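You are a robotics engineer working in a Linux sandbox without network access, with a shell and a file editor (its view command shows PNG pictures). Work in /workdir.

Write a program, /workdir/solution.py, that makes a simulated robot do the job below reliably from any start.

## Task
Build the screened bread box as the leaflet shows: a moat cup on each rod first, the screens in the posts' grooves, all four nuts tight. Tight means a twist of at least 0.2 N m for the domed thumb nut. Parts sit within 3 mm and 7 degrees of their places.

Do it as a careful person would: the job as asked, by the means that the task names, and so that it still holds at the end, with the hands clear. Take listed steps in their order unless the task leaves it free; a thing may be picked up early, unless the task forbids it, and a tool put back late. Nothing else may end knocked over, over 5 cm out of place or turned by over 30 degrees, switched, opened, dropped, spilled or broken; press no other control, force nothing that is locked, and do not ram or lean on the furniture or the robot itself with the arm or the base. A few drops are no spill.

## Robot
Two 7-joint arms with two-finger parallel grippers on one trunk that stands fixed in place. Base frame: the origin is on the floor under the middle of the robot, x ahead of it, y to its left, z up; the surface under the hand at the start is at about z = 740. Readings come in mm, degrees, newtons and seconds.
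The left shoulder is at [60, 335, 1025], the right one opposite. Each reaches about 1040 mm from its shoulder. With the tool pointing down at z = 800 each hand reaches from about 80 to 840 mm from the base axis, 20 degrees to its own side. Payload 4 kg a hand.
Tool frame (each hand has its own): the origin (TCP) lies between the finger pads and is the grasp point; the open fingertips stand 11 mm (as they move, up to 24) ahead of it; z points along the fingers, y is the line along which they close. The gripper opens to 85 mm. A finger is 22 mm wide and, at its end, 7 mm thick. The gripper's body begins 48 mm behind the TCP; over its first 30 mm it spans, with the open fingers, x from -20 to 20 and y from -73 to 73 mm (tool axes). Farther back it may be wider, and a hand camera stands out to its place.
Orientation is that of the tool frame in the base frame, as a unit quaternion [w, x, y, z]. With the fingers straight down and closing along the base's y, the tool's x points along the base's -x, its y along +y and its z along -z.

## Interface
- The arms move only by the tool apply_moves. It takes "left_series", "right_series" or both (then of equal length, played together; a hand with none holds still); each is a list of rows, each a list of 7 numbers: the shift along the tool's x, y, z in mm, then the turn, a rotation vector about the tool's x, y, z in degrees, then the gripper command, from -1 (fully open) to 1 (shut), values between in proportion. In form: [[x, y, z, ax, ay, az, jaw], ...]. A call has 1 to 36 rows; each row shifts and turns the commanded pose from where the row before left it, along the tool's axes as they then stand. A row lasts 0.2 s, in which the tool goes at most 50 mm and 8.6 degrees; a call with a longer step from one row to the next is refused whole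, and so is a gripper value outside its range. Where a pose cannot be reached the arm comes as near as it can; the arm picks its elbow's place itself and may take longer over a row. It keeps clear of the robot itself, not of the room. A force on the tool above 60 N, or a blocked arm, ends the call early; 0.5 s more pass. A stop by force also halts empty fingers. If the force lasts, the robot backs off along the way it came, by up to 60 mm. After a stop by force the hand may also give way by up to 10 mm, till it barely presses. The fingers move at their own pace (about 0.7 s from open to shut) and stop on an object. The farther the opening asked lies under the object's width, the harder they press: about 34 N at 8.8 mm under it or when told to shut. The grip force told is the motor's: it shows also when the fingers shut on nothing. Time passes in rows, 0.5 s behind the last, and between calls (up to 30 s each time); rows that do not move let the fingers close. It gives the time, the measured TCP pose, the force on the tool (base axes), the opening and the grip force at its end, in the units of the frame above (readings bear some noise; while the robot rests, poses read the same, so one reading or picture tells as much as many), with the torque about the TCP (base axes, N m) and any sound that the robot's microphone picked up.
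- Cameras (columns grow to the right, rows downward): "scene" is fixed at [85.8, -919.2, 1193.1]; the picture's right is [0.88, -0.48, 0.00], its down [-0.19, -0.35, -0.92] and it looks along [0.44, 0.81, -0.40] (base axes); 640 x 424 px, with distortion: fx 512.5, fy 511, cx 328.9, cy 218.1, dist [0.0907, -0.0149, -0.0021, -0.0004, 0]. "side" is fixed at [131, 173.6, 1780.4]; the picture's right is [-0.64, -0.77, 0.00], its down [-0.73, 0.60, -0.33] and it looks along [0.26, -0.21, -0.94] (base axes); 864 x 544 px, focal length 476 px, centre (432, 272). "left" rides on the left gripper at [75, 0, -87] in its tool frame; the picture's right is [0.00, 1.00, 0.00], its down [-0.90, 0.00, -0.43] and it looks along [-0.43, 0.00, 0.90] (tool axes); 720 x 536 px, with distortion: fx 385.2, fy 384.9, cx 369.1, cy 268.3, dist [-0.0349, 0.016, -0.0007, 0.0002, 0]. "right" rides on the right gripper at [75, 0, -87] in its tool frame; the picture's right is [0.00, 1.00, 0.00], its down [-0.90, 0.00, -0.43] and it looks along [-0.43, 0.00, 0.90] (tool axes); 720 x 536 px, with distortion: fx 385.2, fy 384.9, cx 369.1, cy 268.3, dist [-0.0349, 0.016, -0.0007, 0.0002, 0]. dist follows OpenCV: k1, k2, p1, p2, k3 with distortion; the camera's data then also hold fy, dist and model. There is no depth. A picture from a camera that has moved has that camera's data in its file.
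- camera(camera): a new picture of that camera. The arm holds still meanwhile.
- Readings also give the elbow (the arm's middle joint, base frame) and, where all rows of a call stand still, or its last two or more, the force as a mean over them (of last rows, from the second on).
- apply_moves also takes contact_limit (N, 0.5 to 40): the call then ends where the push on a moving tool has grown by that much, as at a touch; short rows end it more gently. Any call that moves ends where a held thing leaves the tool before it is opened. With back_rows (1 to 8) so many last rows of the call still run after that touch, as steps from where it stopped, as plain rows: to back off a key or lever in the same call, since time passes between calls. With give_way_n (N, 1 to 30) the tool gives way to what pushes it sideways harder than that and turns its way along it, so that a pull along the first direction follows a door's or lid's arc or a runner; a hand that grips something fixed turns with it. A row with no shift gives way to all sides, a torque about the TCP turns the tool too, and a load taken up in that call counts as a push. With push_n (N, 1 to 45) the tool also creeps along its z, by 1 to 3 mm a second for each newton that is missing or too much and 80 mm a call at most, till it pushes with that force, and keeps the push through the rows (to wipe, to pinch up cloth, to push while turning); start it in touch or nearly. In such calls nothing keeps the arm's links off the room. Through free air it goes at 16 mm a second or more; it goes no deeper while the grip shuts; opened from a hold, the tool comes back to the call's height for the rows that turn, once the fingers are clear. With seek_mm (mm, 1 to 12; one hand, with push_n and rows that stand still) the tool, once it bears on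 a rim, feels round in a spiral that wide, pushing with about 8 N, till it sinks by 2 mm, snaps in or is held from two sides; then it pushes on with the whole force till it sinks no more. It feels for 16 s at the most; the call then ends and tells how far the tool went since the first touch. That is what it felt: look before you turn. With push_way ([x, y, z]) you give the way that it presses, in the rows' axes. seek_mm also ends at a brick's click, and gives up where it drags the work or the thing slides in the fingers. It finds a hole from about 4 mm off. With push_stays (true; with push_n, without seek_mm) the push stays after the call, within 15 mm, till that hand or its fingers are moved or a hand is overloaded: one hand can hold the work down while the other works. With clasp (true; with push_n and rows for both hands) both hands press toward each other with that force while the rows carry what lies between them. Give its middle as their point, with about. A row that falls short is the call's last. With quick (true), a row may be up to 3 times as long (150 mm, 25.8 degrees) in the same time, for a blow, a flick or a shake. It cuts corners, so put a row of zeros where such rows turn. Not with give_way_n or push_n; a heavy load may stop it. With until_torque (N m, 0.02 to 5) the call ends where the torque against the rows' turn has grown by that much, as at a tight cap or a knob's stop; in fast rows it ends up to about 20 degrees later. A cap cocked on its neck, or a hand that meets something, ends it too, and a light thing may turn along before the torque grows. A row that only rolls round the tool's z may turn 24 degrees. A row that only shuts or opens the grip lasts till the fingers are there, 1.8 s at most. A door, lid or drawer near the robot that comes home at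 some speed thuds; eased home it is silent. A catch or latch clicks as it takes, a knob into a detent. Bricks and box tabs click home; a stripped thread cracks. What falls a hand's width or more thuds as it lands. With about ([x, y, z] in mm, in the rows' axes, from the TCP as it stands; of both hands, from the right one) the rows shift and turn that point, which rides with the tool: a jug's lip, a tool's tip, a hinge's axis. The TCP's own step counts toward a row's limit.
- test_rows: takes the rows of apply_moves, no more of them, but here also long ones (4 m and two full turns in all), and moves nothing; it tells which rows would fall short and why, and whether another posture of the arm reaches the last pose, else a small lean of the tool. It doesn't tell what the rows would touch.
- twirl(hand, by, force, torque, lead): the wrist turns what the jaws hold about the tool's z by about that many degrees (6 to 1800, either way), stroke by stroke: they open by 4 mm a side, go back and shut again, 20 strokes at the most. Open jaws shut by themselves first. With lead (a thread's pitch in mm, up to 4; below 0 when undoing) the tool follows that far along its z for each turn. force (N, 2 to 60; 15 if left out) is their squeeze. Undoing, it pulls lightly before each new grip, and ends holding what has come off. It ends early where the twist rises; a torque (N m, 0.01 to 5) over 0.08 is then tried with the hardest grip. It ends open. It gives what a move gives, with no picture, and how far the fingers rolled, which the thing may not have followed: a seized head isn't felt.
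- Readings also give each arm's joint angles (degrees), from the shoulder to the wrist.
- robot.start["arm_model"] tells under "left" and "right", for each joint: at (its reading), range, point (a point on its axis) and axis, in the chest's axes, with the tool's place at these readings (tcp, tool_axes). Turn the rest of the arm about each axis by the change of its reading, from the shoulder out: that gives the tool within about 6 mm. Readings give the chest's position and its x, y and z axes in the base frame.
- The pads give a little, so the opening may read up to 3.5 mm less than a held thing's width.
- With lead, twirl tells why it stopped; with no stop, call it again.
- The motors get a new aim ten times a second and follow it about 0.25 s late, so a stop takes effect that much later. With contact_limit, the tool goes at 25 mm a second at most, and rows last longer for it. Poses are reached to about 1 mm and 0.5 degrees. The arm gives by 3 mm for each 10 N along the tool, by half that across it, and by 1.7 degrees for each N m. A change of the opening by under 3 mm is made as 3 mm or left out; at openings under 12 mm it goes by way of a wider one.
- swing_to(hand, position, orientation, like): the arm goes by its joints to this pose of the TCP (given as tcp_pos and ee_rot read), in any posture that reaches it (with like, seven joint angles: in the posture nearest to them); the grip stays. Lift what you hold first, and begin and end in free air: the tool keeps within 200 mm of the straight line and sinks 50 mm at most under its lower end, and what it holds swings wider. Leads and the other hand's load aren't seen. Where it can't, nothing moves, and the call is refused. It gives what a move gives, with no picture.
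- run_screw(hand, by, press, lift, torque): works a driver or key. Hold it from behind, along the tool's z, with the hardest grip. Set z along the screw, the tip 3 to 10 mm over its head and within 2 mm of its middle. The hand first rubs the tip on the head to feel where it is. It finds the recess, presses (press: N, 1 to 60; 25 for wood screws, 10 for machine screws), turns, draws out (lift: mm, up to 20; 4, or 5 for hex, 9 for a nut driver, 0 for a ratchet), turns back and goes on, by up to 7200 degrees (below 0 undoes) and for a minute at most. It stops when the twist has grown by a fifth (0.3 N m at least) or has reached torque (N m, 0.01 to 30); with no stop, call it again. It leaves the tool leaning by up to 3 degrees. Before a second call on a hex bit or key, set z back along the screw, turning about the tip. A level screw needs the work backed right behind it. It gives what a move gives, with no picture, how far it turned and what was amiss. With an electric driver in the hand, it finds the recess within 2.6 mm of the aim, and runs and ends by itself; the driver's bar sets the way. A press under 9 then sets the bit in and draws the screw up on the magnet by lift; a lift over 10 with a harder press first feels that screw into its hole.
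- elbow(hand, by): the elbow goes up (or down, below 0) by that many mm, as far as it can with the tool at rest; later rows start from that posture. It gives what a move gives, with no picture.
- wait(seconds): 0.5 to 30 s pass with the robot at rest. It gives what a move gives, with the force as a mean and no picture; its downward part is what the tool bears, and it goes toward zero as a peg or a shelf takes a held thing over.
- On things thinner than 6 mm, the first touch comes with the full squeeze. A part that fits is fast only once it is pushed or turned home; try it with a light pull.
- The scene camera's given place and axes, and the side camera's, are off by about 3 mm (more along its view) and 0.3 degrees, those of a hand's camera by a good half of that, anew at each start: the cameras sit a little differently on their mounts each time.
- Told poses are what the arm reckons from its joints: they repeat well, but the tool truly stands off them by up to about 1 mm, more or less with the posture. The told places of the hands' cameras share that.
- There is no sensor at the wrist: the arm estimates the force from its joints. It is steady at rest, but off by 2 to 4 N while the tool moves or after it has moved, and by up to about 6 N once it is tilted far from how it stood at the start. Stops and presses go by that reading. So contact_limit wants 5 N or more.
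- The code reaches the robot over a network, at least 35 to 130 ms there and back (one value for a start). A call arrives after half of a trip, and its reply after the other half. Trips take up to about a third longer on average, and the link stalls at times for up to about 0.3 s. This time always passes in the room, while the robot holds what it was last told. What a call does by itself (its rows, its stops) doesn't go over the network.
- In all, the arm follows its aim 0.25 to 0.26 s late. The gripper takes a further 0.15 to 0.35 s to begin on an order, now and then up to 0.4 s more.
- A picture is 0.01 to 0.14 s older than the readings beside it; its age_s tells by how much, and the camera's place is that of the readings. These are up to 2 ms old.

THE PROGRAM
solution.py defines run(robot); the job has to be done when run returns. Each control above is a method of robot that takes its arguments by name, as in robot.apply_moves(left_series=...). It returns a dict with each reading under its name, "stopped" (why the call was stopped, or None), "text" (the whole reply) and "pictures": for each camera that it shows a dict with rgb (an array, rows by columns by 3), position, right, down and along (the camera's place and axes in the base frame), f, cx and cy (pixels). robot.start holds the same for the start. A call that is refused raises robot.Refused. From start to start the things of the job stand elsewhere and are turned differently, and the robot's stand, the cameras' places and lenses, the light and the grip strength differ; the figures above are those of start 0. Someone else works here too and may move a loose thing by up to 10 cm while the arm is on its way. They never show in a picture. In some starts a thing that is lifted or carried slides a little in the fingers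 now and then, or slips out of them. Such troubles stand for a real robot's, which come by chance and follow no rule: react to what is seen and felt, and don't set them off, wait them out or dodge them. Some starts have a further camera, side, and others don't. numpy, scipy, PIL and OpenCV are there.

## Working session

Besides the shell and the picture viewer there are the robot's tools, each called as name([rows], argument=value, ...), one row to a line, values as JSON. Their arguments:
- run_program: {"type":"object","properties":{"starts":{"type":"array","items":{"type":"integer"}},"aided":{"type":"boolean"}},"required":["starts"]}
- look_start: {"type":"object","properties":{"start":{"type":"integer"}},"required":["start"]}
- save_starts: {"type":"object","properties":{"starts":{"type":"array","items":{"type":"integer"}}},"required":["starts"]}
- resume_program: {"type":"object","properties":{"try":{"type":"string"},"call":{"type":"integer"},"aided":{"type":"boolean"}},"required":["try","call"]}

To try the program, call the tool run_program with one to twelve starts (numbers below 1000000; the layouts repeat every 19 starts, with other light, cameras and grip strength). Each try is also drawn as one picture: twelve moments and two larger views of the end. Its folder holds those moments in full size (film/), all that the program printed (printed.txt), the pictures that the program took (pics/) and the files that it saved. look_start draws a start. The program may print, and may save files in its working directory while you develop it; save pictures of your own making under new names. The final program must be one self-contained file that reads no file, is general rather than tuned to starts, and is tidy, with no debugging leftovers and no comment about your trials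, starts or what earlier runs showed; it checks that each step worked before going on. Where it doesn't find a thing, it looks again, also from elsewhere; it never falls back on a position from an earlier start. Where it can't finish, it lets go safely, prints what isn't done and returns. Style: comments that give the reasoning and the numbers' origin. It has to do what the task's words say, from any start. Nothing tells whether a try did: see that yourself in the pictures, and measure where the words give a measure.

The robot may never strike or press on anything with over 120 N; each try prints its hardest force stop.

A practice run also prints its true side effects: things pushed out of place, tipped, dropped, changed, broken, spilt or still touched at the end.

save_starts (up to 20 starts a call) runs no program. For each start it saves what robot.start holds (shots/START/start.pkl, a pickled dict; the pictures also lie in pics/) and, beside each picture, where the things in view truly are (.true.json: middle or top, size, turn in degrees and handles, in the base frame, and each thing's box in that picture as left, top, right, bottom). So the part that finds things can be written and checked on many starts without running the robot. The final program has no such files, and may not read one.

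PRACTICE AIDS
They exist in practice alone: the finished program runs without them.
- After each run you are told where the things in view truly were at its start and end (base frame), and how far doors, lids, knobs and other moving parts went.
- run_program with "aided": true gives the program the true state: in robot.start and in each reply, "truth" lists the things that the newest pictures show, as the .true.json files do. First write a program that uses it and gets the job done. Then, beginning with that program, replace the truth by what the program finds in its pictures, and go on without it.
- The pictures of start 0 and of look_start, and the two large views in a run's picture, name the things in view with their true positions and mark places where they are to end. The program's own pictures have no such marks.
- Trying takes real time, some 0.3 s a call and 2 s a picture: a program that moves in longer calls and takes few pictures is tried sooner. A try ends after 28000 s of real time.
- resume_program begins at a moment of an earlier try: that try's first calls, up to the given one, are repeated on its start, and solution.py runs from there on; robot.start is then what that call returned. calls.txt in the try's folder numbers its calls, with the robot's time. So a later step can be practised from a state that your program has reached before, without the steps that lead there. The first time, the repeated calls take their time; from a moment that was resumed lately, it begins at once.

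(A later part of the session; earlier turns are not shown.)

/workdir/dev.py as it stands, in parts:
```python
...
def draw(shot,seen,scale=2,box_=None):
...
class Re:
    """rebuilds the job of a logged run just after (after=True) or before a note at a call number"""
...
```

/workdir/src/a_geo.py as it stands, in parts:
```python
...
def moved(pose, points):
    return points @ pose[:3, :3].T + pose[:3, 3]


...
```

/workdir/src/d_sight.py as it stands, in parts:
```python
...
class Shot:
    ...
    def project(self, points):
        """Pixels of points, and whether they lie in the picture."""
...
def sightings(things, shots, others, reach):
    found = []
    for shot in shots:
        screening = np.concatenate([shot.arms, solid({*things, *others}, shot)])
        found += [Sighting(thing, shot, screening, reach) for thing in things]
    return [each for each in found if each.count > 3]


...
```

```bash
cd /workdir; cut -c1-200 runs/024_start0/notes.txt | grep -v "^ *[0-9]* p[0-9]* t[0-9]* c[0-9]* close" | sed -n 1,200p | awk '{ $2=""; $4=""; print }' | cut -c1-170
```

```text
31  t68  survey plint(510,-41,-90) floor(540,230,86) roof(501,-296,-81) long (382,245,75) long (349,253,75) short(316,262,75) short(283,271,75) post(371,-142,-63) post(35
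31  t68  way what=cup arm=left at=[ 284. -282. 740.] seat=0 grip=0 ease=21
42  t121  measure match=[(184, (0.65))] built=[0.0] at=[ 285.4 -281.8 940.9] tilt=0.3 true-est=[0.6 0.7] foot=940.0 plinth=[0.4 1.1]
46  t129  measure match=[(184, (0.67)), (160, (0.71))] built=[(0.7), (0.65)] at=[ 577.7 -132.9 940.9] tilt=0.9 true-est=[0.5 0.8] foot=941.0 plinth=[0.8 1. ]
49  t131  measure match=[(184, (0.67)), (157, (0.68))] built=[(0.79), (0.67)] at=[ 577.8 -131.7 926.7] tilt=0.3 true-est=[1.2 0.8] foot=927.0 plinth=[0.7 1.2]
49  t131  line miss=[-0.65 0.13 0.46 0.3 0.06 -0. ] offset=0.66
55  t148  measure match=[(172, (0.53)), (142, (0.75))] built=[(0.78), (0.65)] at=[ 578.5 -132.9 755.6] tilt=0.2 true-est=[0.5 0.9] foot=756.0 plinth=[0.6 0.4]
55  t148  down height=-0.5 stopped=None force=[-2.0, -0.2, 3.2]
60  t154  measure match=[(58, (0.72)), (214, (0.75))] built=[(0.68), (0.66)] at=[ 578.5 -132.9 755.5] tilt=0.4 true-est=[0.4 1. ] foot=756.0 plinth=[0.5 0.6]
60  t154  seated miss=[ 0. -0.8 -0.6 0.3 0.2 -0. ]
60  t154  way what=cup arm=right at=[ 354. -478. 740.] seat=3 grip=0 ease=24
71  t183  measure match=[(184, (0.69))] built=[0.0] at=[ 353.3 -478.5 941.1] tilt=0.6 true-est=[0.9 0.5] foot=941.0 plinth=[0.1 0.6]
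75  t194  measure match=[(184, (0.66)), (162, (0.73))] built=[(0.65), (0.66)] at=[581.4 46.8 941. ] tilt=0.3 true-est=[0.6 1.1] foot=941.0 plinth=[0.8 1.3]
78  t196  measure match=[(186, (0.66)), (159, (0.67))] built=[(0.66), (0.68)] at=[581.1 46.2 927. ] tilt=0.3 true-est=[0.9 0.7] foot=927.0 plinth=[0.9 1.2]
78  t196  line miss=[ 1.02 -0.82 0.73 -0.14 -0.21 0. ] offset=1.31
81  t198  measure match=[(186, (0.66)), (159, (0.66))] built=[(0.67), (0.66)] at=[580.7 46.8 926.6] tilt=0.2 true-est=[1.2 1.2] foot=927.0 plinth=[0.9 1.2]
81  t198  line miss=[ 0.61 -0.29 0.43 0.14 0.11 0. ] offset=0.77
87  t215  measure match=[(173, (0.6)), (143, (0.51))] built=[(0.83), (0.57)] at=[580.1 47.5 755.7] tilt=0.3 true-est=[1. 1.4] foot=756.0 plinth=[1.5 1.9]
87  t215  down height=-0.5 stopped=None force=[-0.9, -3.5, 1.7]
92  t220  measure match=[(65, (0.77)), (187, (0.72))] built=[(0.67), (0.64)] at=[580. 47.4 755.2] tilt=0.5 true-est=[0.9 1.4] foot=756.0 plinth=[1.2 1.5]
92  t220  seated miss=[ 0.5 1. -1. -0.5 0.2 0. ]
92  t220  way what=cup arm=left at=[ 293. -212. 740.] seat=2 grip=0 ease=23
103  t246  measure match=[(182, (0.63))] built=[0.0] at=[ 292. -211.2 941.1] tilt=0.5 true-est=[1. 1.1] foot=941.0 plinth=[1.2 1.5]
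107  t256  measure match=[(182, (0.69)), (180, (0.68))] built=[(0.69), (0.72)] at=[438. 47.9 941. ] tilt=0.5 true-est=[1.1 1. ] foot=941.0 plinth=[1. 1.9]
110  t258  measure match=[(182, (0.67)), (181, (0.67))] built=[(0.72), (0.71)] at=[440.5 47. 926.2] tilt=0.3 true-est=[0.6 1. ] foot=925.0 plinth=[1. 1.4]
110  t258  line miss=[ 0.6 -1.19 0.52 0.03 -0.35 -0. ] offset=1.34
113  t261  measure match=[(182, (0.68)), (180, (0.69))] built=[(0.73), (0.72)] at=[441.2 49. 925.5] tilt=0.3 true-est=[0.9 1. ] foot=925.0 plinth=[0.9 1.3]
113  t261  line miss=[ 1.13 0.67 -0.09 -0.14 -0.29 0. ] offset=1.32
116  t263  measure match=[(182, (0.66)), (180, (0.68))] built=[(0.73), (0.71)] at=[440.7 48.6 925.4] tilt=0.2 true-est=[0.3 0.4] foot=925.0 plinth=[1. 1.4]
116  t263  line miss=[ 0.64 0.44 -0.12 0.11 0.18 0. ] offset=0.83
122  t280  measure match=[(175, (0.48)), (166, (0.64))] built=[(0.58), (0.72)] at=[439.9 47.1 756.1] tilt=0.1 true-est=[1.1 0.9] foot=756.0 plinth=[1. 0.1]
122  t280  down height=0.4 stopped=None force=[0.9, 3.4, 6.6]
127  t286  measure match=[(57, (0.76)), (216, (0.8))] built=[(0.69), (0.7)] at=[439.7 47.4 755.6] tilt=0.5 true-est=[0.3 0.8] foot=756.0 plinth=[1.1 0.6]
127  t286  seated miss=[-0.4 -1.1 -0.1 0.5 -0. 0.1]
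127  t286  way what=cup arm=right at=[ 299. -393. 740.] seat=1 grip=0 ease=28
139  t314  measure match=[(176, (0.78))] built=[0.0] at=[ 298.8 -391.6 941.7] tilt=0.3 true-est=[0.1 0.7] foot=942.0 plinth=[1. 0.5]
143  t323  measure match=[(176, (0.78)), (161, (0.71))] built=[(0.71), (0.71)] at=[ 436.4 -131.1 940.9] tilt=0.1 true-est=[0.5 1.1] foot=941.0 plinth=[0.9 0.5]
146  t325  measure match=[(174, (0.76)), (162, (0.69))] built=[(0.73), (0.71)] at=[ 437.4 -131.1 925.6] tilt=0.1 true-est=[0.5 1.1] foot=926.0 plinth=[0.9 0.4]
146  t325  line miss=[-0.87 0.66 -0.43 -0.02 0.06 -0. ] offset=1.09
149  t327  measure match=[(174, (0.76)), (163, (0.68))] built=[(0.72), (0.71)] at=[ 438.3 -131.8 925.7] tilt=0.1 true-est=[0.7 0.8] foot=926.0 plinth=[0.9 0.6]
149  t327  line miss=[-0.03 0.17 -0.32 -0.06 0.08 -0. ] offset=0.2
155  t345  measure match=[(147, (0.6)), (127, (0.51))] built=[(0.63), (0.67)] at=[ 438.2 -131. 755.3] tilt=0.2 true-est=[0.8 1.1] foot=756.0 plinth=[0.8 0.8]
155  t345  down height=-1.0 stopped=None force=[-0.4, -0.1, 3.8]
160  t350  measure match=[(73, (0.83)), (219, (0.74))] built=[(0.72), (0.71)] at=[ 438.1 -131.3 755.5] tilt=0.4 true-est=[0.8 1.2] foot=756.0 plinth=[1. 1.5]
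160  t350  seated miss=[ 0.2 -0.3 -0.8 -0.4 0.2 0.2]
160  t350  way what=floor board arm=left at=[540. 230. 762.] seat=0 grip=0 ease=28
177  t385  measure match=[(44, (0.64))] built=[0.0] at=[538.7 222.8 940.6] tilt=0.7 true-est=[ 0.3 -0.7] foot=941.0 plinth=[1. 1.7]
181  t393  measure match=[(96, (0.6)), (279, (0.7))] built=[(0.62), (0.75)] at=[505.7 -51.1 941.7] tilt=0.6 true-est=[1.3 1.1] foot=940.0 plinth=[1.8 1.1]
184  t396  measure match=[(91, (0.61)), (290, (0.72))] built=[(0.66), (0.79)] at=[507.6 -42.2 926.5] tilt=0.1 true-est=[1.4 0.2] foot=926.0 plinth=[1.6 1. ]
184  t396  line miss=[-0.86 -0.2 0.35 0.06 -0.11 -0.05] offset=1.02
187  t398  measure match=[(68, (0.61)), (290, (0.73))] built=[(0.64), (0.78)] at=[507.9 -41.2 926.4] tilt=0.3 true-est=[2.2 0.2] foot=925.0 plinth=[1.5 1. ]
187  t398  line miss=[-0.59 0.86 0.28 -0.21 -0.13 -0.28] offset=1.74
190  t400  measure match=[(96, (0.61)), (291, (0.71))] built=[(0.65), (0.79)] at=[507.6 -42. 925.6] tilt=0.2 true-est=[1.4 0. ] foot=925.0 plinth=[1.5 0.9]
190  t400  line miss=[-0.82 -0.1 -0.5 0.09 -0.17 -0.01] offset=0.89
193  t404  measure match=[(66, (0.59)), (294, (0.67))] built=[(0.65), (0.74)] at=[508.9 -41.8 909.9] tilt=0.1 true-est=[1.1 0.8] foot=909.0 plinth=[1.5 0.8]
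193  t404  down height=121.7 stopped=stopped in row 9 (left hand): the force on the too force=[1.7, 3.5, 0.9]
196  t407  measure match=[(68, (0.61)), (304, (0.71))] built=[(0.62), (0.78)] at=[508.2 -41.7 914.7] tilt=0.1 true-est=[1.7 0.7] foot=914.0 plinth=[1.6 0.9]
196  t407  line miss=[-0.2 0.26 -0.15 -0.01 0.08 -0.03] offset=0.4
201  t417  measure match=[(44, (0.5)), (300, (0.67))] built=[(0.56), (0.67)] at=[508.7 -41.5 826.8] tilt=0.9 true-est=[1.2 0.4] foot=825.0 plinth=[1.4 1.3]
201  t417  down height=38.5 stopped=None force=[1.8, 2.9, -1.2]
211  t432  measure match=[(307, (0.69)), (308, (0.71))] built=[(0.56), (0.66)] at=[509. -42.9 787.6] tilt=0.1 true-est=[1. 0.9] foot=788.0 plinth=[1.6 1.1]
211  t432  seated miss=[ 0.4 -0.7 -0.7 -0. 0.1 -0. ]
211  t432  way what=post arm=right at=[ 503. -447. 740.] seat=3 grip=9 ease=25
222  t452  measure match=[(309, (0.78))] built=[0.0] at=[ 503.1 -447.1 941.4] tilt=0.8 true-est=[-0.8 0.3] foot=942.0 plinth=[1.6 1.1]
226  t462  measure match=[(309, (0.74)), (206, (0.7))] built=[(0.74), (0.63)] at=[579.9 46.3 943.5] tilt=0.5 true-est=[0.1 1.1] foot=943.0 plinth=[1.1 1.1]
229  t465  measure match=[(310, (0.76)), (204, (0.72))] built=[(0.74), (0.64)] at=[579. 47.7 926.1] tilt=0.4 true-est=[0.7 0.5] foot=926.0 plinth=[1.1 1.1]
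229  t465  line miss=[-0.88 0.53 -0.19 0.13 0.27 0.3 ] offset=1.1
232  t467  measure match=[(313, (0.73)), (203, (0.71))] built=[(0.73), (0.63)] at=[579.7 47.7 926.6] tilt=0.2 true-est=[0.5 0.3] foot=927.0 plinth=[1.1 0.9]
232  t467  line miss=[-0.29 0.43 0.34 -0.04 -0.23 -0.24] offset=0.93
235  t470  measure match=[(312, (0.76)), (203, (0.7))] built=[(0.74), (0.64)] at=[579.3 47.7 926.1] tilt=0.2 true-est=[-0.1 0.2] foot=926.0 plinth=[1.1 1. ]
235  t470  line miss=[-0.55 0.48 -0.21 -0.1 -0.28 -0.2 ] offset=1.31
238  t474  measure match=[(311, (0.73)), (202, (0.67))] built=[(0.75), (0.62)] at=[579.4 48.1 909.1] tilt=0.3 true-est=[0.4 0.1] foot=909.0 plinth=[1.1 0.9]
238  t474  down height=112.8 stopped=stopped in row 9 (right hand): the force on the to force=[0.5, -1.7, 1.3]
241  t476  measure match=[(310, (0.73)), (201, (0.7))] built=[(0.77), (0.63)] at=[579.2 47.3 914.5] tilt=0.3 true-est=[0.5 0.8] foot=915.0 plinth=[1.1 1.1]
241  t476  line miss=[-0.71 0.18 0.46 0.09 0.24 0.23] offset=0.79
244  t479  measure match=[(311, (0.76)), (201, (0.67))] built=[(0.76), (0.63)] at=[579.4 47.9 909. ] tilt=0.4 true-est=[0.3 0.3] foot=909.0 plinth=[1.1 1. ]
244  t479  down height=112.7 stopped=stopped in row 7 (right hand): the force on the to force=[0.4, -1.0, 1.1]
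247  t482  measure match=[(309, (0.74)), (200, (0.71))] built=[(0.77), (0.64)] at=[580.3 47.2 913.8] tilt=0.2 true-est=[-0.2 0.7] foot=914.0 plinth=[1. 1.1]
247  t482  line miss=[ 0.26 0.06 -0.26 -0.23 -0.17 0.14] offset=0.52
250  t485  measure match=[(312, (0.74)), (199, (0.68))] built=[(0.75), (0.63)] at=[579.4 46.8 909. ] tilt=0.0 true-est=[0.6 0.2] foot=909.0 plinth=[1.2 0.9]
250  t485  down height=112.8 stopped=stopped in row 7 (right hand): the force on the to force=[2.0, -0.9, -0.4]
253  t487  measure match=[(309, (0.76)), (200, (0.7))] built=[(0.76), (0.64)] at=[580.3 47.9 914.5] tilt=0.1 true-est=[0.8 1. ] foot=915.0 plinth=[1.2 0.9]
253  t487  line miss=[ 0.44 0.67 0.45 -0.11 -0.12 -0.01] offset=0.9
256  t489  measure match=[(309, (0.73)), (200, (0.69))] built=[(0.75), (0.62)] at=[580.6 47.2 913.9] tilt=0.0 true-est=[0.4 0.8] foot=914.0 plinth=[1.1 0.9]
256  t489  line miss=[ 0.67 -0.18 -0.14 -0.07 -0.04 0.02] offset=0.7
259  t492  measure match=[(311, (0.76)), (199, (0.69))] built=[(0.76), (0.63)] at=[579.2 46.8 908.9] tilt=0.5 true-est=[0.5 0.4] foot=909.0 plinth=[1.1 0.9]
259  t492  down height=112.7 stopped=stopped in row 8 (right hand): the force on the to force=[-0.3, 1.3, 0.6]
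262  t495  measure match=[(311, (0.75)), (200, (0.69))] built=[(0.76), (0.62)] at=[580. 47. 913.7] tilt=0.5 true-est=[0.6 1.1] foot=914.0 plinth=[1.1 1. ]
262  t495  line miss=[ 0.05 -0.17 -0.27 0.13 0.37 -0.08] offset=0.86
267  t508  measure match=[(309, (0.66)), (177, (0.66))] built=[(0.73), (0.6)] at=[580.2 47.7 801.2] tilt=0.2 true-est=[-0.1 0.5] foot=801.0 plinth=[0.6 0.9]
267  t508  down height=4.8 stopped=None force=[-0.7, -1.5, 9.3]
270  t510  measure match=[(307, (0.66)), (171, (0.7))] built=[(0.7), (0.58)] at=[580. 47. 800.4] tilt=0.2 true-est=[0.2 1. ] foot=800.0 plinth=[0.7 1. ]
270  t510  line miss=[-0.15 0.59 -5.72 -0.1 -0.09 -0.16] offset=0.88
273  t512  measure match=[(306, (0.66)), (164, (0.7))] built=[(0.74), (0.59)] at=[580.4 47.4 796.4] tilt=0.3 true-est=[-0.1 0.6] foot=796.0 plinth=[0.5 0.8]
273  t512  down height=0.2 stopped=None force=[1.3, -1.2, 2.9]
278  t518  measure match=[(312, (0.77)), (256, (0.68))] built=[(0.73), (0.6)] at=[580. 47.4 795.9] tilt=0.1 true-est=[0.1 0.6] foot=796.0 plinth=[1.1 0.7]
278  t518  seated miss=[-0.3 0.7 -0.3 -0.2 -0. -1.5]
278  t518  way what=post arm=left at=[ 371. -142. 740.] seat=1 grip=2 ease=30
290  t549  measure match=[(142, (0.71))] built=[0.0] at=[ 370.6 -141.9 939.8] tilt=0.1 true-est=[0.3 1.8] foot=940.0 plinth=[1.1 0.9]
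294  t556  measure match=[(149, (0.63)), (274, (0.69))] built=[(0.63), (0.68)] at=[ 436.8 -131.5 939.2] tilt=0.6 true-est=[-0.3 0.7] foot=939.0 plinth=[0.6 1.2]
297  t559  measure match=[(142, (0.63)), (270, (0.73))] built=[(0.65), (0.68)] at=[ 438.2 -131.2 926.3] tilt=0.0 true-est=[0.8 0.2] foot=926.0 plinth=[0.9 1.3]
297  t559  line miss=[ 0.12 0.44 -0.06 0.03 -0.08 -0.25] offset=0.52
303  t573  measure match=[(126, (0.53)), (260, (0.52))] built=[(0.67), (0.67)] at=[ 438.8 -132. 796.2] tilt=0.3 true-est=[-0.1 1.1] foot=796.0 plinth=[0.6 1.5]
303  t573  down height=1.6 stopped=None force=[-3.6, 2.7, 2.7]
306  t576  measure match=[(137, (0.59)), (254, (0.56))] built=[(0.68), (0.67)] at=[ 439.2 -131.5 800.8] tilt=0.5 true-est=[-0.4 0.9] foot=801.0 plinth=[0.5 0.6]
306  t576  line miss=[-0.83 0.86 -0.46 0.17 0.25 -0.19] offset=1.24
309  t579  measure match=[(138, (0.58)), (253, (0.57))] built=[(0.68), (0.67)] at=[ 439.3 -131.5 800.7] tilt=0.5 true-est=[-0.4 0.9] foot=801.0 plinth=[0.5 0.6]
309  t579  line miss=[-0.82 0.43 -0.34 0.15 0.21 0.07] offset=0.94
312  t581  measure match=[(140, (0.57)), (254, (0.58))] built=[(0.67), (0.68)] at=[ 438.5 -131.3 800.2] tilt=0.8 true-est=[-0.1 0.8] foot=800.0 plinth=[0.5 0.7]
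312  t581  line miss=[-1.53 1.05 -1.15 0.25 0.66 0.41] offset=1.96
315  t584  measure match=[(128, (0.54)), (242, (0.57))] built=[(0.69), (0.67)] at=[ 439.7 -132.6 795.3] tilt=0.0 true-est=[0.3 0.6] foot=796.0 plinth=[0.3 0.8]
315  t584  down height=1.1 stopped=stopped in row 4 (left hand): the force on the too force=[-0.6, 1.0, 0.0]
320  t591  measure match=[(142, (0.49)), (312, (0.66))] built=[(0.66), (0.68)] at=[ 439.3 -132.5 795.8] tilt=0.1 true-est=[0.7 0.5] foot=796.0 plinth=[0.7 0.5]
320  t591  seated miss=[-1. -0.6 1.6 -0.3 0.1 -0.8]
320  t591  way what=post arm=right at=[ 353. -277. 740.] seat=2 grip=9 ease=24
331  t613  measure match=[(312, (0.75))] built=[0.0] at=[ 352.6 -275.8 941.8] tilt=0.5 true-est=[0.3 1.2] foot=942.0 plinth=[0.7 0.5]
335  t623  measure match=[(311, (0.74)), (131, (0.59))] built=[(0.75), (0.63)] at=[439.8 46.4 942.1] tilt=0.5 true-est=[0.6 0.3] foot=942.0 plinth=[0.7 0.4]
338  t626  measure match=[(312, (0.73)), (134, (0.57))] built=[(0.77), (0.63)] at=[439.9 48. 926. ] tilt=0.1 true-est=[ 0.1 -0.1] foot=926.0 plinth=[1. 0.2]
338  t626  line miss=[ 0.19 -0.33 -0.23 -0.17 -0.02 0.13] offset=0.42
344  t640  measure match=[(307, (0.73)), (123, (0.64))] built=[(0.72), (0.61)] at=[439.6 47.8 800.2] tilt=0.3 true-est=[0.7 0.3] foot=800.0 plinth=[0.1 0.6]
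344  t640  down height=4.3 stopped=stopped in row 5 (right hand): the force on the to force=[1.0, 3.5, -1.6]
347  t643  measure match=[(309, (0.74)), (131, (0.62))] built=[(0.72), (0.6)] at=[438.7 46.8 806.5] tilt=0.3 true-est=[0.4 0.5] foot=807.0 plinth=[0.7 0.8]
347  t643  line miss=[-0.31 1.15 1.48 -0. 0.19 -0.4 ] offset=1.29
350  t646  measure match=[(309, (0.73)), (132, (0.62))] built=[(0.72), (0.6)] at=[438.2 46.2 805. ] tilt=0.4 true-est=[1. 1.] foot=805.0 plinth=[1. 0.1]
350  t646  line miss=[-0.29 1.15 0.11 0.05 0.1 -0.48] offset=1.3
353  t648  measure match=[(319, (0.72)), (139, (0.65))] built=[(0.71), (0.62)] at=[437.1 45.5 805.8] tilt=0.2 true-est=[-0.1 0.7] foot=805.0 plinth=[0.6 0.8]
353  t648  line miss=[-0.22 1.27 0.52 -0.17 0.41 -0.69] offset=1.83
356  t651  measure match=[(309, (0.72)), (145, (0.73))] built=[(0.72), (0.62)] at=[437. 45. 796.2] tilt=0.3 true-est=[ 0.2 -0. ] foot=796.0 plinth=[0.8 0.9]
356  t651  down height=0.1 stopped=None force=[-3.1, 3.9, 3.4]
361  t658  measure match=[(323, (0.75)), (176, (0.8))] built=[(0.76), (0.61)] at=[437. 44.8 796. ] tilt=0.2 true-est=[0.1 0.4] foot=796.0 plinth=[0.7 1. ]
361  t658  seated miss=[-0. 0.6 -0. -0.1 0.2 0. ]
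361  t658  way what=post arm=right at=[ 314. -336. 740.] seat=0 grip=3 ease=18
373  t690  measure match=[(147, (0.74))] built=[0.0] at=[ 314.2 -336.4 940.4] tilt=0.5 true-est=[0.3 0.4] foot=941.0 plinth=[0.3 0.9]
377  t698  measure match=[(144, (0.69)), (283, (0.69))] built=[(0.73), (0.62)] at=[ 578.7 -133.8 942.3] tilt=0.1 true-est=[0.4 0.8] foot=943.0 plinth=[0.8 1. ]
380  t701  measure match=[(144, (0.69)), (311, (0.68))] built=[(0.73), (0.62)] at=[ 578. -133.6 926.6] tilt=0.2 true-est=[0.2 0.6] foot=927.0 plinth=[1. 1.]
380  t701  line miss=[-0.09 -0.43 0.3 0.07 -0.19 0.21] offset=0.76
384  t706  measure match=[(156, (0.68)), (315, (0.62))] built=[(0.73), (0.61)] at=[ 578.5 -133.7 909.1] tilt=0.1 true-est=[0.5 0.7] foot=909.0 plinth=[0.9 0.9]
384  t706  down height=114.9 stopped=stopped in row 3 (right hand): the force on the to force=[-0.8, -1.4, 2.7]
387  t709  measure match=[(143, (0.7)), (312, (0.65))] built=[(0.74), (0.61)] at=[ 578.8 -133.6 915.6] tilt=0.1 true-est=[0.2 0.7] foot=916.0 plinth=[0.9 1. ]
387  t709  line miss=[ 0.73 -0.31 -0.45 0.14 -0.07 -0.42] offset=0.93
390  t711  measure match=[(154, (0.66)), (313, (0.62))] built=[(0.73), (0.61)] at=[ 578. -133.3 915.8] tilt=0.0 true-est=[1.1 0.3] foot=916.0 plinth=[0.9 1. ]
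390  t711  line miss=[-0.08 -0.06 -0.26 0.04 -0.07 0.32] offset=0.33
394  t722  measure match=[(144, (0.69)), (313, (0.67))] built=[(0.75), (0.61)] at=[ 578.2 -132.6 822.1] tilt=0.9 true-est=[1.1 0.1] foot=822.0 plinth=[0.7 0.9]
394  t722  down height=27.7 stopped=stopped in row 32 (right hand): the force on the t force=[-3.4, -1.3, -1.0]
397  t725  measure match=[(156, (0.67)), (315, (0.68))] built=[(0.74), (0.6)] at=[ 579.4 -132.7 829.7] tilt=1.1 true-est=[0.8 0.3] foot=830.0 plinth=[1. 0.4]
397  t725  line miss=[-1.1 1.21 3.03 0.18 -0.39 -0.41] offset=2.13
400  t727  measure match=[(153, (0.68)), (318, (0.69))] built=[(0.76), (0.59)] at=[ 580.5 -132.9 827.6] tilt=1.5 true-est=[0.3 0.4] foot=828.0 plinth=[1.3 1. ]
400  t727  line miss=[-0.84 1.07 1.3 0.2 -0.34 0.27] offset=1.69
403  t730  measure match=[(157, (0.67)), (317, (0.7))] built=[(0.74), (0.58)] at=[ 582.1 -133.1 827.3] tilt=1.4 true-est=[0.7 0.7] foot=828.0 plinth=[1.5 0.6]
403  t730  line miss=[-0.86 1.04 1.1 0.06 -0.32 -0.22] offset=1.77
408  t736  measure match=[(137, (0.63)), (311, (0.62))] built=[(0.71), (0.62)] at=[ 584.5 -133. 796.9] tilt=0.8 true-est=[1.1 0.5] foot=797.0 plinth=[1.2 0.9]
408  t736  down height=3.5 stopped=stopped in row 6 (right hand): the force on the to force=[-3.8, 3.4, 0.0]
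411  t739  measure match=[(140, (0.65)), (309, (0.61))] built=[(0.74), (0.59)] at=[ 588.3 -134.5 801.6] tilt=0.8 true-est=[ 1. -0.1] foot=802.0 plinth=[0.7 0.7]
411  t739  line miss=[-1.44 0.98 -0.43 0.23 -0.86 -0.58] offset=3.2
414  t741  measure match=[(139, (0.63)), (310, (0.61))] built=[(0.73), (0.58)] at=[ 591.7 -135.1 802.8] tilt=1.0 true-est=[0.4 0.3] foot=803.0 plinth=[0.4 1. ]
414  t741  line miss=[-1.33 0.72 0.88 0.07 -0.93 -0.98] offset=3.31
417  t744  measure match=[(135, (0.66)), (310, (0.61))] built=[(0.73), (0.55)] at=[ 593.6 -136.5 801.8] tilt=1.9 true-est=[0.7 1.3] foot=803.0 plinth=[1.6 1.1]
417  t744  line miss=[-1.41 0.28 2.32 -0.61 -1.5 -0.07] offset=4.4
420  t747  measure match=[(141, (0.62)), (310, (0.66))] built=[(0.69), (0.52)] at=[ 595.5 -136.8 794. ] tilt=3.4 true-est=[0.3 1.7] foot=796.0 plinth=[2.9 2.2]
420  t747  down height=3.1 stopped=None force=[-5.1, 5.0, 8.4]
423  t749  measure match=[(130, (0.66)), (393, (0.67))] built=[(0.71), (0.52)] at=[ 597.9 -138.7 794.8] tilt=2.6 true-est=[0.8 1.9] foot=797.0 plinth=[1.8 2.2]
423  t749  line miss=[-1.5 1.11 -5.58 -0.1 0.72 -1.51] offset=2.26
426  t752  measure match=[(135, (0.65)), (311, (0.65))] built=[(0.75), (0.58)] at=[ 603.2 -142.5 803. ] tilt=0.8 true-est=[0.1 0.5] foot=803.0 plinth=[0.3 1.2]
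426  t752  line miss=[-1.34 1.01 0.49 0.01 -0.57 -2.15] offset=3.11
429  t758  measure match=[(136, (0.63)), (308, (0.66))] built=[(0.75), (0.57)] at=[ 603.2 -142.2 802.7] tilt=1.0 true-est=[ 0.9 -0. ] foot=803.0 plinth=[0.1 0.9]
429  t758  line miss=[-1.49 0.87 1.06 -0.33 -0.73 0.26] offset=3.25
432  t761  measure match=[(136, (0.63)), (310, (0.61))] built=[(0.75), (0.58)] at=[ 604.6 -141.9 795.3] tilt=1.7 true-est=[-0.1 -0.1] foot=796.0 plinth=[0.4 0.8]
432  t761  down height=2.2 stopped=None force=[-3.3, -0.6, 9.0]
435  t764  measure match=[(134, (0.63)), (309, (0.6))] built=[(0.72), (0.56)] at=[ 607. -142.2 794.9] tilt=2.4 true-est=[-0.2 1.1] foot=796.0 plinth=[1. 2.]
435  t764  line miss=[-1.66 1.02 -4.73 0.21 -1. -0.18] offset=3.6
438  t766  measure match=[(134, (0.65)), (307, (0.65))] built=[(0.72), (0.55)] at=[ 609. -143.2 801.3] tilt=3.6 true-est=[-0.3 1.8] foot=804.0 plinth=[2.1 3.2]
438  t766  line miss=[-1.18 1.06 1.98 0.07 0.74 0.08] offset=1.61
441  t768  measure match=[(134, (0.63)), (310, (0.62))] built=[(0.71), (0.55)] at=[ 608.5 -143.6 798. ] tilt=3.5 true-est=[0.3 1.2] foot=801.0 plinth=[2.5 3.3]
441  t768  line miss=[-1.48 0.63 -1.74 0.01 0.9 0.32] offset=1.7
444  t771  measure match=[(135, (0.62)), (308, (0.6))] built=[(0.71), (0.56)] at=[ 607.8 -143.6 793.9] tilt=3.0 true-est=[0.4 1.4] foot=796.0 plinth=[2.5 2.7]
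444  t771  down height=1.1 stopped=None force=[-4.6, 1.5, 7.2]
449  t778  measure match=[(166, (0.3)), (306, (0.68))] built=[(0.72), (0.54)] at=[ 610.8 -142.8 792.3] tilt=3.5 true-est=[0.2 4. ] foot=796.0 plinth=[1.1 1.7]
449  t778  seated miss=[ 1.5 1.7 -0.4 3.3 -2. 0.8]
449  t778  way what=long screen arm=left at=[382. 245. 746.] seat=1 grip=1 ease=20
462  t813  measure match=[(83, (0.6))] built=[0.0] at=[382.9 244.8 940.5] tilt=0.5 true-est=[0.8 0.8] foot=941.0 plinth=[0.8 1.2]
466  t820  measure match=[(83, (0.53)), (195, (0.71))] built=[(0.64), (0.62)] at=[455.7 -73.8 940.8] tilt=0.5 true-est=[0.9 0.1] foot=941.0 plinth=[0.4 2.2]
469  t832  measure match=[(85, (0.54)), (206, (0.7))] built=[(0.65), (0.63)] at=[458.7 -79.2 903.9] tilt=0.1 true-est=[0.4 0.3] foot=904.0 plinth=[0.4 2.2]
469  t832  line miss=[ 0.37 0.37 -1.66 0.1 -0.04 -0.12] offset=0.67
473  t842  measure match=[(83, (0.55)), (136, (0.64))] built=[(0.63), (0.62)] at=[458.7 -81.3 821.6] tilt=0.8 true-est=[0.2 1.6] foot=823.0 plinth=[0.6 1.1]
473  t842  down height=26.4 stopped=stopped in row 27 (left hand): the force on the to force=[-0.6, 1.6, -0.3]
476  t845  measure match=[(83, (0.57)), (139, (0.69))] built=[(0.64), (0.61)] at=[458.6 -80. 828.2] tilt=0.2 true-est=[0.2 1. ] foot=829.0 plinth=[0.7 1.3]
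476  t845  line miss=[ 0.37 -1.56 1.61 -0.02 0.22 -0.06] offset=1.73
479  t848  measure match=[(83, (0.55)), (139, (0.65))] built=[(0.65), (0.61)] at=[458.6 -79.1 825.7] tilt=0.3 true-est=[0.3 1.8] foot=826.0 plinth=[0.6 1.2]
479  t848  line miss=[ 0.55 -1.19 -0.91 -0.29 0.11 0.02] offset=1.32
482  t850  measure match=[(84, (0.56)), (139, (0.65))] built=[(0.64), (0.6)] at=[458.7 -78.6 827. ] tilt=0.3 true-est=[0.4 1.3] foot=828.0 plinth=[0.8 1.1]
482  t850  line miss=[ 1. -1.09 0.34 -0.32 -0.1 0.09] offset=1.55
487  t857  measure match=[(75, (0.65)), (71, (0.51))] built=[(0.64), (0.61)] at=[457.6 -78.8 794.5] tilt=0.6 true-est=[0. 2.3] foot=796.0 plinth=[0.9 0.9]
487  t857  down height=-0.7 stopped=None force=[0.3, -3.3, 2.6]
492  t863  measure match=[(80, (0.87)), (161, (0.68))] built=[(0.65), (0.61)] at=[458.3 -81.1 794.8] tilt=0.1 true-est=[-0.2 4.1] foot=796.0 plinth=[0.6 1. ]
492  t863  seated miss=[ 0.6 -3.1 -0.4 0. -0.1 0.1]
```

```bash
cd /workdir; cat show.py track.py mock.py why.py; ls runs/024_start0 | head -30
```

```text
from dev import *
ims=[]
for a in sys.argv[1:]:
    run,call=a.split(':')[:2]; r=Re(run,int(call)); r.show(scale=1.15,raw=a.endswith(':r')); ims.append(cv2.imread('v1.png'))
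W=max(i.shape[1] for i in ims)
cv2.imwrite('v1.png',np.vstack([np.pad(i,((0,0),(0,W-i.shape[1]),(0,0))) for i in ims]))
from dev import *
run=sys.argv[1]; a,b=int(sys.argv[2]),int(sys.argv[3])
L=pickle.load(open(f'runs/{run}/log.pkl','rb')); st=dict(L[0][2]); arms={n:Arm(None,n,st) for n in('left','right')}
cmd={n:arms[n].pose for n in arms}
for i,(n,k,r) in enumerate(L[1:],1):
    if 'refused' in r: continue
    if n!='camera': st.update(r)
    if n=='swing_to':
        w,x,y,z=k['orientation']; P=shift(*k['position']); P[:3,:3]=Rotation.from_quat([x,y,z,w]).as_matrix(); h=k['hand']; cmd[h]=P
    elif n=='apply_moves':
        h='left' if 'left_series' in k else 'right'
        for row in k[h+'_series']: cmd[h]=cmd[h]@nudged(np.eye(4),np.array(row[:6]))
        if r['stopped']: cmd[h]=arms[h].pose
    else: continue
    if a<=i<=b: print(i,n[:5],h[0],len(k.get(h+'_series',[])),cmd[h][:3,3].round(1),difference(arms[h].pose,cmd[h]),r[h+'_force'],r[h+'_ft_torque'],r[h+'_width'],(r['stopped'] or '')[:30])
"""kinematic mock: perfect vision, no contacts; reports planning failures, joint limits and near misses"""
import dev
from t import *
VERB=os.environ.get('V')
class Mock:
    class Refused(Exception): pass
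    def __init__(s,n):
        from lib_dev import start
        s.start=start(n); s.st=dict(s.start); s.time=0; s.job=None; s.warn=[]; s.what=''; s.part=None
        s.A={k:Arm(None,k,s.st) for k in('left','right')}; s.cmd={k:a.pose for k,a in s.A.items()}
        for k,a in s.A.items(): s.set(k,a.joints); s.cmd[k]=a.pose
        s.start=dict(s.st)
    def set(s,k,q):
        P=s.A[k].chain.forward(q[None])[0][0]; x,y,z,w=Rotation.from_matrix(P[:3,:3]).as_quat()
        s.st.update({k+'_joint angles':q.tolist(),k+'_tcp_pos':P[:3,3].tolist(),k+'_ee_rot':[w,x,y,z]})
    def reply(s,stopped=None): return dict(s.st,stopped=stopped)
    def check(s,k,Q,kind):
        j=s.job
        if j is None or j.plinth is None: return
        a=[a for a in j.arms if a.name==k][0]; Q=np.array(Q); P=a.chain.forward(Q)[0]
        ob=np.concatenate([j.fixtures,solid(t for t in j.things if t.carrier not in j.arms and (t is not s.part or kind=='swing'))])
        H=placed(P,hand_boxes(s.st[k+'_width']))
        g=min(clearance(H[:,4:],ob).min(),clearance(a.chain.links(Q),ob).min())
        o=min(clearance(H,a.other.boxes()).min(),clearance(a.chain.links(Q),a.other.boxes()).min())
        e=a.chain.ease(Q).min()
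        if g<(8 if kind=='swing' else 2) or o<10 or e<2: s.warn.append(f'[{s.what} {k[0]} {kind} gap{g:.0f} arm{o:.0f} ease{e:.0f}]')
    def apply_moves(s,**kw):
        k='left' if 'left_series' in kw else 'right'; rows=kw[k+'_series']; a=s.A[k]; q=a.joints[None]; Q=[]
        assert 0<len(rows)<=36
        for r in rows:
            assert np.linalg.norm(r[:3])<=50 and np.linalg.norm(r[3:6])<=8.6 and abs(r[6])<=1,r
            s.cmd[k]=s.cmd[k]@nudged(np.eye(4),np.array(r[:6]))
            for _ in range(4): q,m=a.chain.toward(q,s.cmd[k]); q=np.clip(q,*a.chain.range.T)
            Q.append(q[0]); s.time+=max(.2,np.linalg.norm(r[:3])/25*('contact_limit' in kw))
        w=(1-rows[-1][6])*42.5
        s.st[k+'_width']=max(w,s.thick) if w<1 else w
        s.set(k,q[0]); s.time+=.7; s.check(k,Q,'move')
        if 'until_torque' in kw: return s.reply('torque line')
        return s.reply()
    def swing_to(s,hand,position,orientation,like):
        q0=s.A[hand].joints; s.check(hand,np.linspace(q0,like,30),'swing')
        s.set(hand,np.array(like)); s.cmd[hand]=s.A[hand].pose; s.time+=7; return s.reply()
def play_(n):
    r=Mock(n); job=Job(r); r.job=job; r.thick=0; out=[]
    def note(tag,*a,**k):
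        if VERB: print(tag,k)
        if tag=='way':
            r.what=f"{k['what'][:5]}{k['seat']}"; out.append(f"{r.what}:{k['arm'][0]}{k['ease']}")
        if tag=='no viewpoint': out.append('(blind)')
    dev.note=note
    def survey():
        job.look_around()
        if job.plinth is None:
            arms,T,pl,fixed=world(n); job.things=T; job.plinth=pl; job.fixtures=fixed
            if abs(wrap(yaw_of(pl.pose)+135))>90: pl.link=Link(pl.pose@turn(Z,180),[1]*6)
            S=dev.EXTRA.get(n,[])
            job.things+=[Thing(NUT,upright((*p,740),0),[1]*6) for p in S]
    job.survey=survey; job.check_loose=lambda *a:True
    def measure(part,eyes,**k):
        r.time+=.3*len(eyes)
        if part.shape is NUT and part.carrier is job.plinth: part.link.pose=at_height(part.link.pose,NUT_SEAT)
    job.measure=measure
    for a in job.arms: a.look=lambda:None
    take=job.take
    def take_(way): r.thick=way.grip.width; r.part=way.part; return take(way)
    job.take=take_
    job.draw_in(); job.survey()
    for step in LEAFLET:
        while len(job.seated[step])<len(step.seats):
            try: job.fit_part(step)
            except Trouble as t:
                out.append(f'!!{t}'); parts=[p for p in job.things if p.shape is step.shape and p.carrier is not job.plinth]
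                seat=[k for k in range(len(step.seats)) if k not in job.seated[step]][0]
                p=parts[0] if parts else Thing(step.shape,np.eye(4),[1]*6)
                p.carrier=job.plinth; p.link=Link(step.seats[seat],[1]*6); job.seated[step][seat]=p
                for a in job.arms: r.set(a.name,HOME); r.cmd[a.name]=r.A[a.name].pose; a.state.update(r.st); a.aim=a.pose; a.link=Link(a.pose,TOOL_SPREAD)
    job.draw_in()
    print(n,f't={r.time:.0f}',*out,*r.warn,flush=True)
dev.EXTRA=pickle.load(open('nuts.pkl','rb'))
if __name__=='__main__':
    for n in map(int,sys.argv[1:]): play_(n)
"""explains planning failures of the mock"""
import mock,dev
from dev import *
_plan=dev.plan
def plan(step,arms,parts,seats,plinth,obstacles,*a):
    w=_plan(step,arms,parts,seats,plinth,obstacles,*a)
    if w is None:
        print('FAIL',step.shape.name,'plinth',plinth.pose[:2,3],round(yaw_of(plinth.pose)))
        def show(tag,route,ob):
            P=[p for p,_ in route]; gap=room(route,ob); out=[]
            for arm in arms:
                st=strain(arm,P)
                if st>40: out.append('-'); continue
                J=arm.chain.postures(P[0]); e=arm.chain.follow(J,along(P,40,8))[1].max() if len(J) else -99
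                j,e2=posture_for(arm,P,np.concatenate([ob,arm.other.parked]))
                out.append(f"{arm.name[0]}:s{st:.0f} e{e:.0f}/{e2:.0f} p{clearance(placed(P,BODY),arm.other.parked).min():.0f}")
            if gap>float(os.environ.get('G',-3)) and out!=['-','-']: print('  ',tag,f'gap {gap:.0f}',*out)
        for gi,grip in enumerate(step.grips):
            for spin in step.spins:
                for part in parts: show(f'take g{gi} {part.pose[:2,3].round()} {yaw_of(part.pose@spin):.0f}',taking(grip,part.pose@spin),obstacles(part))
            for spin in step.spins[::1 if step.shape.period else 3]:
                for seat in seats: S=plinth.pose@step.seats[seat]@spin; show(f'place g{gi} {S[:2,3].round()} {yaw_of(S):.0f}',placing(step,grip,S),obstacles(parts[0]))
    return w
dev.plan=plan
for n in map(int,sys.argv[1:]): mock.play_(n)
calls.txt
film
film.png
log.pkl
notes.txt
pics
printed.txt
snap.pkl
solution.py
```

```bash
cd /workdir; cat > brief.sh <<'E'
#!/bin/sh
# brief.sh run [pattern]
grep -E "${2:- (way|down|seated|STOP|refused|stroke|nut|no viewpoint|trouble) }" runs/$1/notes.txt | awk '{ $2=""; $4=""; print }' | sed -e 's/stopped=stopped in row \([0-9]*\) ([a-z]* hand): the force on the[a-z ]*/row\1 /' -e 's/  */ /g' -e 's/stopped=None//' | cut -c1-${W:-130}
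E
chmod +x brief.sh; for s in 1 2 6; do echo == $s; ./brief.sh 024_start$s | awk '/floor board/{f=1} f'; cat runs/024_start$s/printed.txt; done
```

```text
== 1
148 t346 way what=floor board arm=left at=[516. 186. 762.] seat=0 grip=0 ease=34
176 t401 down height=121.1 row4 =[-2.1, -0.2, 3.5]
190 t419 down height=38.3  force=[-3.0, 0.6, -0.1]
200 t435 seated miss=[ 0.5 -0.6 -0.1 -0.1 -0.1 0. ]
200 t435 way what=post arm=left at=[ 274. -175. 740.] seat=2 grip=11 ease=32
228 t490 down height=-1.1  force=[1.2, 3.8, 3.4]
233 t496 seated miss=[-1.3 1.1 -0.3 0.5 0.6 0.5]
233 t496 way what=post arm=left at=[ 368. -346. 740.] seat=1 grip=14 ease=38
239 t517 way what=post arm=right at=[ 391. -507. 740.] seat=3 grip=7 ease=31
260 t557 down height=113.2 row9 =[0.3, -3.1, 4.4]
266 t564 down height=112.8 row6 =[1.6, -2.7, 2.0]
274 t580 down height=-0.8  force=[3.5, -1.1, 3.2]
279 t586 seated miss=[-0.8 0.3 -0.5 -0.2 -0.4 -0.3]
279 t586 way what=post arm=right at=[ 390. -280. 740.] seat=0 grip=0 ease=19
305 t635 down height=63.3 row21 =[-0.4, 0.7, 0.2]
313 t647 down height=0.2  force=[0.7, 0.9, 3.9]
318 t654 seated miss=[-0.1 -0. 0.1 -0.6 -0.5 0.2]
318 t654 way what=post arm=right at=[ 368. -346. 740.] seat=1 grip=1 ease=17
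345 t701 down height=113.4 row9 =[1.0, -1.8, 3.2]
351 t708 down height=113.4 row6 =[-0.5, -1.9, 2.5]
359 t724 down height=0.3  force=[0.7, 1.0, 3.6]
364 t731 seated miss=[-0.5 0.8 0.3 -0.4 0.4 0.6]
364 t731 way what=long screen arm=right at=[373. 200. 746.] seat=0 grip=1 ease=34
388 t787 down height=-1.2  force=[-0.9, -3.7, 3.9]
393 t793 seated miss=[ 1. 0.9 -0.8 0. -0.6 0.1]
393 t793 way what=long screen arm=right at=[340. 203. 746.] seat=1 grip=2 ease=30
417 t844 down height=-1.3  force=[-0.9, -4.1, 5.3]
422 t852 seated miss=[ 1.6 0.7 -0.6 0.1 -0.5 0.5]
422 t852 way what=short screen arm=right at=[306. 205. 746.] seat=1 grip=2 ease=34
445 t900 down height=-0.1  force=[0.4, -2.5, 6.7]
450 t907 seated miss=[-1.3 -0.9 0.2 -0.5 0.3 -0.3]
450 t907 way what=short screen arm=right at=[272. 207. 746.] seat=0 grip=1 ease=21
471 t954 down height=104.6 row6 =[1.3, -1.1, 1.7]
477 t961 down height=104.5 row6 =[1.4, -3.4, 1.6]
483 t968 down height=103.5 row7 =[1.9, -1.8, 3.9]
489 t975 down height=101.6 row8 =[1.4, -2.9, 2.9]
498 t984 down height=103.5 row6 =[-0.4, -1.5, 3.1]
504 t990 down height=105.1 row6 =[0.1, -4.1, 1.6]
the short screen catches 105 mm over its seat
== 2
158 t350 way what=floor board arm=left at=[577. 238. 762.] seat=0 grip=0 ease=31
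191 t407 down height=120.5 row9 =[1.5, 2.5, 0.7]
200 t414 down height=122.7 row5 =[0.7, 2.3, 0.3]
211 t429 down height=36.2  force=[1.2, 3.5, -2.4]
221 t444 seated miss=[-0.6 -0.7 -0.9 -0.1 0.2 -0.1]
221 t444 way what=post arm=right at=[ 434. -310. 740.] seat=0 grip=7 ease=27
246 t492 down height=51.5 row26 =[-0.2, 2.1, 1.4]
257 t504 down height=0.5  force=[-2.8, 1.8, 3.4]
262 t510 seated miss=[ 0. 0.3 0.8 -0.4 -0.2 0.5]
262 t510 way what=post arm=right at=[ 400. -356. 740.] seat=3 grip=14 ease=25
284 t554 down height=113.4 row9 =[-0.1, 2.8, 7.2]
293 t562 down height=112.9 row7 =[0.6, 2.1, 2.4]
302 t570 down height=113.4 row7 =[-0.8, 1.1, 5.4]
310 t586 down height=0.2  force=[0.9, 5.0, 7.7]
315 t592 seated miss=[ 0.1 0.6 -0.1 0.1 -0.1 0.2]
315 t592 way what=post arm=left at=[ 419. -192. 740.] seat=2 grip=11 ease=31
346 t651 down height=5.1 row5 =[0.7, 2.6, 1.9]
358 t661 down height=0.4 row6 =[1.2, 1.8, 1.5]
363 t667 seated miss=[0.9 0.4 0.6 0.1 0.4 0.3]
363 t667 way what=post arm=right at=[ 413. -233. 740.] seat=1 grip=11 ease=26
385 t713 down height=23.4 row36 =[-0.6, 2.3, -0.4]
399 t727 down height=0.1  force=[0.5, 2.1, 4.3]
404 t733 seated miss=[ 0.6 0.3 0.1 -0.4 0.3 -0.7]
404 t733 way what=long screen arm=left at=[423. 339. 746.] seat=1 grip=0 ease=22
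428 t776 down height=94.2 row7 =[-0.6, 1.2, 2.7]
440 t790 down height=92.3 row9 =[-0.1, -1.4, 2.2]
452 t804 down height=89.8 row7 =[-0.2, 2.0, 4.1]
458 t810 down height=90.2 row6 =[-0.1, 3.3, 4.3]
470 t823 down height=88.6 row6 =[-0.4, 2.6, 1.1]
482 t837 down height=89.7 row6 =[-0.9, 2.8, 0.9]
the long screen catches 90 mm over its seat
== 6
147 t335 way what=floor board arm=left at=[603. 227. 762.] seat=0 grip=0 ease=31
181 t394 down height=122.1 row9 =[-0.3, 3.4, -3.5]
189 t407 down height=35.5  force=[1.2, 3.5, -5.9]
199 t424 seated miss=[ 0.2 -0.9 -0.4 -0.1 0.2 -0.2]
199 t424 way what=post arm=right at=[ 465. -239. 740.] seat=2 grip=9 ease=23
226 t480 down height=4.9 row6 =[3.4, 2.5, 0.1]
235 t488 down height=0.2  force=[1.2, 2.7, 1.8]
240 t494 seated miss=[-0.6 0.7 0.3 0.3 0.3 -0.5]
240 t494 way what=post arm=right at=[ 428. -464. 740.] seat=3 grip=14 ease=32
265 t542 down height=113.8 row4 =[1.0, -1.3, 1.5]
276 t561 down height=5.5 row6 =[2.2, 2.2, 2.1]
288 t572 down height=5.7 row6 =[0.5, 2.2, 1.7]
300 t584 down height=5.2 row6 =[2.8, 1.6, 1.4]
312 t594 down height=5.5  force=[0.1, 1.9, 10.0]
324 t606 down height=5.5 row6 =[1.9, 1.1, 2.5]
the post catches 5 mm over its seat
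```

```bash
cd /workdir; grep -E "close|survey" runs/024_start1/notes.txt | cut -c1-330 | sed -n '1p;7,12p'; python show.py 024_start1:238 024_start1:324 2>&1 | tail -3; grep -n "close" runs/024_start1/notes.txt | cut -c1-20 | tr '\n' ' '
```

```text
  31 p12 t72 c35 survey plint(504,-89,-100) floor(516,186,92) roof(528,-384,-104) long (374,200,86) long (340,203,86) short(272,207,86) short(305,205,86) post(390,-280,71) post(273,-175,-64) post(368,-346,3) post(391,-507,179) cup(279,-257,0) cup(265,-344,-0) cup(304,-419,-0) cup(280,-526,0) nut(326,1,0) nut(316,-102,-0) nut(266
 205 p71 t450 c63 close ranked=[(0.65), (0.58), (0.47), (0.53)] near=[('plin', 149, (0.6)), ('floo', 121, (0.7)), ('post', 174, (0.7)), ('post', 333, (0.66)), ('cup', 119, (0.73)), ('cup', 65, (0.58)), ('nut', 19, (0.44)), ('nut', 22, (0.47))] at=[ 273.2 -175.2  739.9] tilt=0.0 true-est=[0.8 0.2] foot=740.0 plinth=[-0.7  0.4]
 238 p83 t515 c69 close ranked=[(0.74), (0.68), (0.7), (0.75)] near=[('roof', 202, (0.76)), ('post', 88, (0.65)), ('post', 157, (0.79)), ('post', 277, (0.7))] at=[ 367.8 -345.8  740.2] tilt=0.1 true-est=[0.2 0.8] foot=740.0 plinth=[0.3 0.1]
 243 p84 t531 c70 close ranked=[(0.77), (0.61), (0.41), (0.52)] near=[('roof', 184, (0.64)), ('post', 65, (0.43)), ('post', 173, (0.77))] at=[ 390.8 -507.2  740. ] tilt=0.1 true-est=[0.2 0.2] foot=740.0 plinth=[0.3 0.1]
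 284 p102 t603 c82 close ranked=[(0.77), (0.48), (0.42), (0.65)] near=[('plin', 66, (0.69)), ('floo', 75, (0.65)), ('roof', 159, (0.6)), ('post', 164, (0.76)), ('post', 224, (0.56)), ('cup', 123, (0.72))] at=[ 389.9 -280.   739.8] tilt=0.0 true-est=[0.2 1. ] foot=740.0 plinth=[-0.3 -0.4]
 322 p118 t670 c91 close ranked=[(0.78), (0.74), (0.69), (0.69)] near=[('roof', 198, (0.75)), ('post', 158, (0.8))] at=[ 368.  -345.4  740. ] tilt=0.0 true-est=[-0.1  0.4] foot=740.0 plinth=[-0.2  0.3]
 369 p140 t752 c106 close ranked=[(0.76)] near=[('long', 82, (0.75)), ('long', 162, (0.58)), ('shor', 134, (0.65)), ('shor', 162, (0.68))] at=[373.6 200.4 745.9] tilt=0.0 true-est=[-0.6  0.6] foot=746.0 plinth=[-0.6  0.4]
    k=[i for i,x in enumerate(S) if x['call']==call and tag in(None,x['tag'])][0]; now=S[k]; sn=now if after else S[k-1]
      ~~~~~~~~~~~~~~~~~~~~~~~~~~~~~~~~~~~~~~~~~~~~~~~~~~~~~~~~~~~~~~~~~~~~~~~~^^^
IndexError: list index out of range
3:  34 p13 t109 c38  13:  63 p23 t168 c41 23:  93 p33 t232 c45 33: 123 p43 t302 c49 43: 153 p53 t366 c53 61: 205 p71 t450 c63 73: 238 p83 t515 c69 75: 243 p84 t531 c70 93: 284 p102 t603 c8 109: 322 p118 t670 c 131: 369 p140 t752 c 141: 398 p150 t810 c 151: 426 p160 t863 c 161: 454 p170 t929 c 
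```

```bash
cd /workdir; cat > crop.py <<'E'
"""crop.py run:call ... : enlarged crops round the part of that note (raw | overlay) for each shot"""
from dev import *
ims=[]
for a in sys.argv[1:]:
    f=a.split(':'); r=Re(f[0],int(f[1])); R=int(f[2]) if len(f)>2 else 70
    seen=sightings(r.job.things,r.shots,[],3); row=[]
    for sh in r.shots:
        z=float(f[3]) if len(f)>3 else r.part.shape.height*0.85
        c=sh.project(moved(r.part.pose,np.array([[0,0,z]])))[0][0]; c=np.clip(c,R,(720-R,536-R)); b=(c[0]-R,c[1]-R,c[0]+R,c[1]+R)
        for s in [],seen: row.append(cv2.resize(draw(sh,s,200/R,b),(400,400)))
    ims.append(np.hstack(row))
W=max(i.shape[1] for i in ims)
if W<=800: ims=[np.hstack([np.pad(i,((0,0),(0,W-i.shape[1]),(0,0))) for i in (ims+[ims[0]*0])[k:k+2]]) for k in range(0,len(ims),2)]; W*=2
cv2.imwrite('v1.png',np.vstack([np.pad(i,((0,0),(0,W-i.shape[1]),(0,0))) for i in ims]))
E
python crop.py 024_start1:238 024_start1:322 024_start1:364:80
```

```text
(no output)
```

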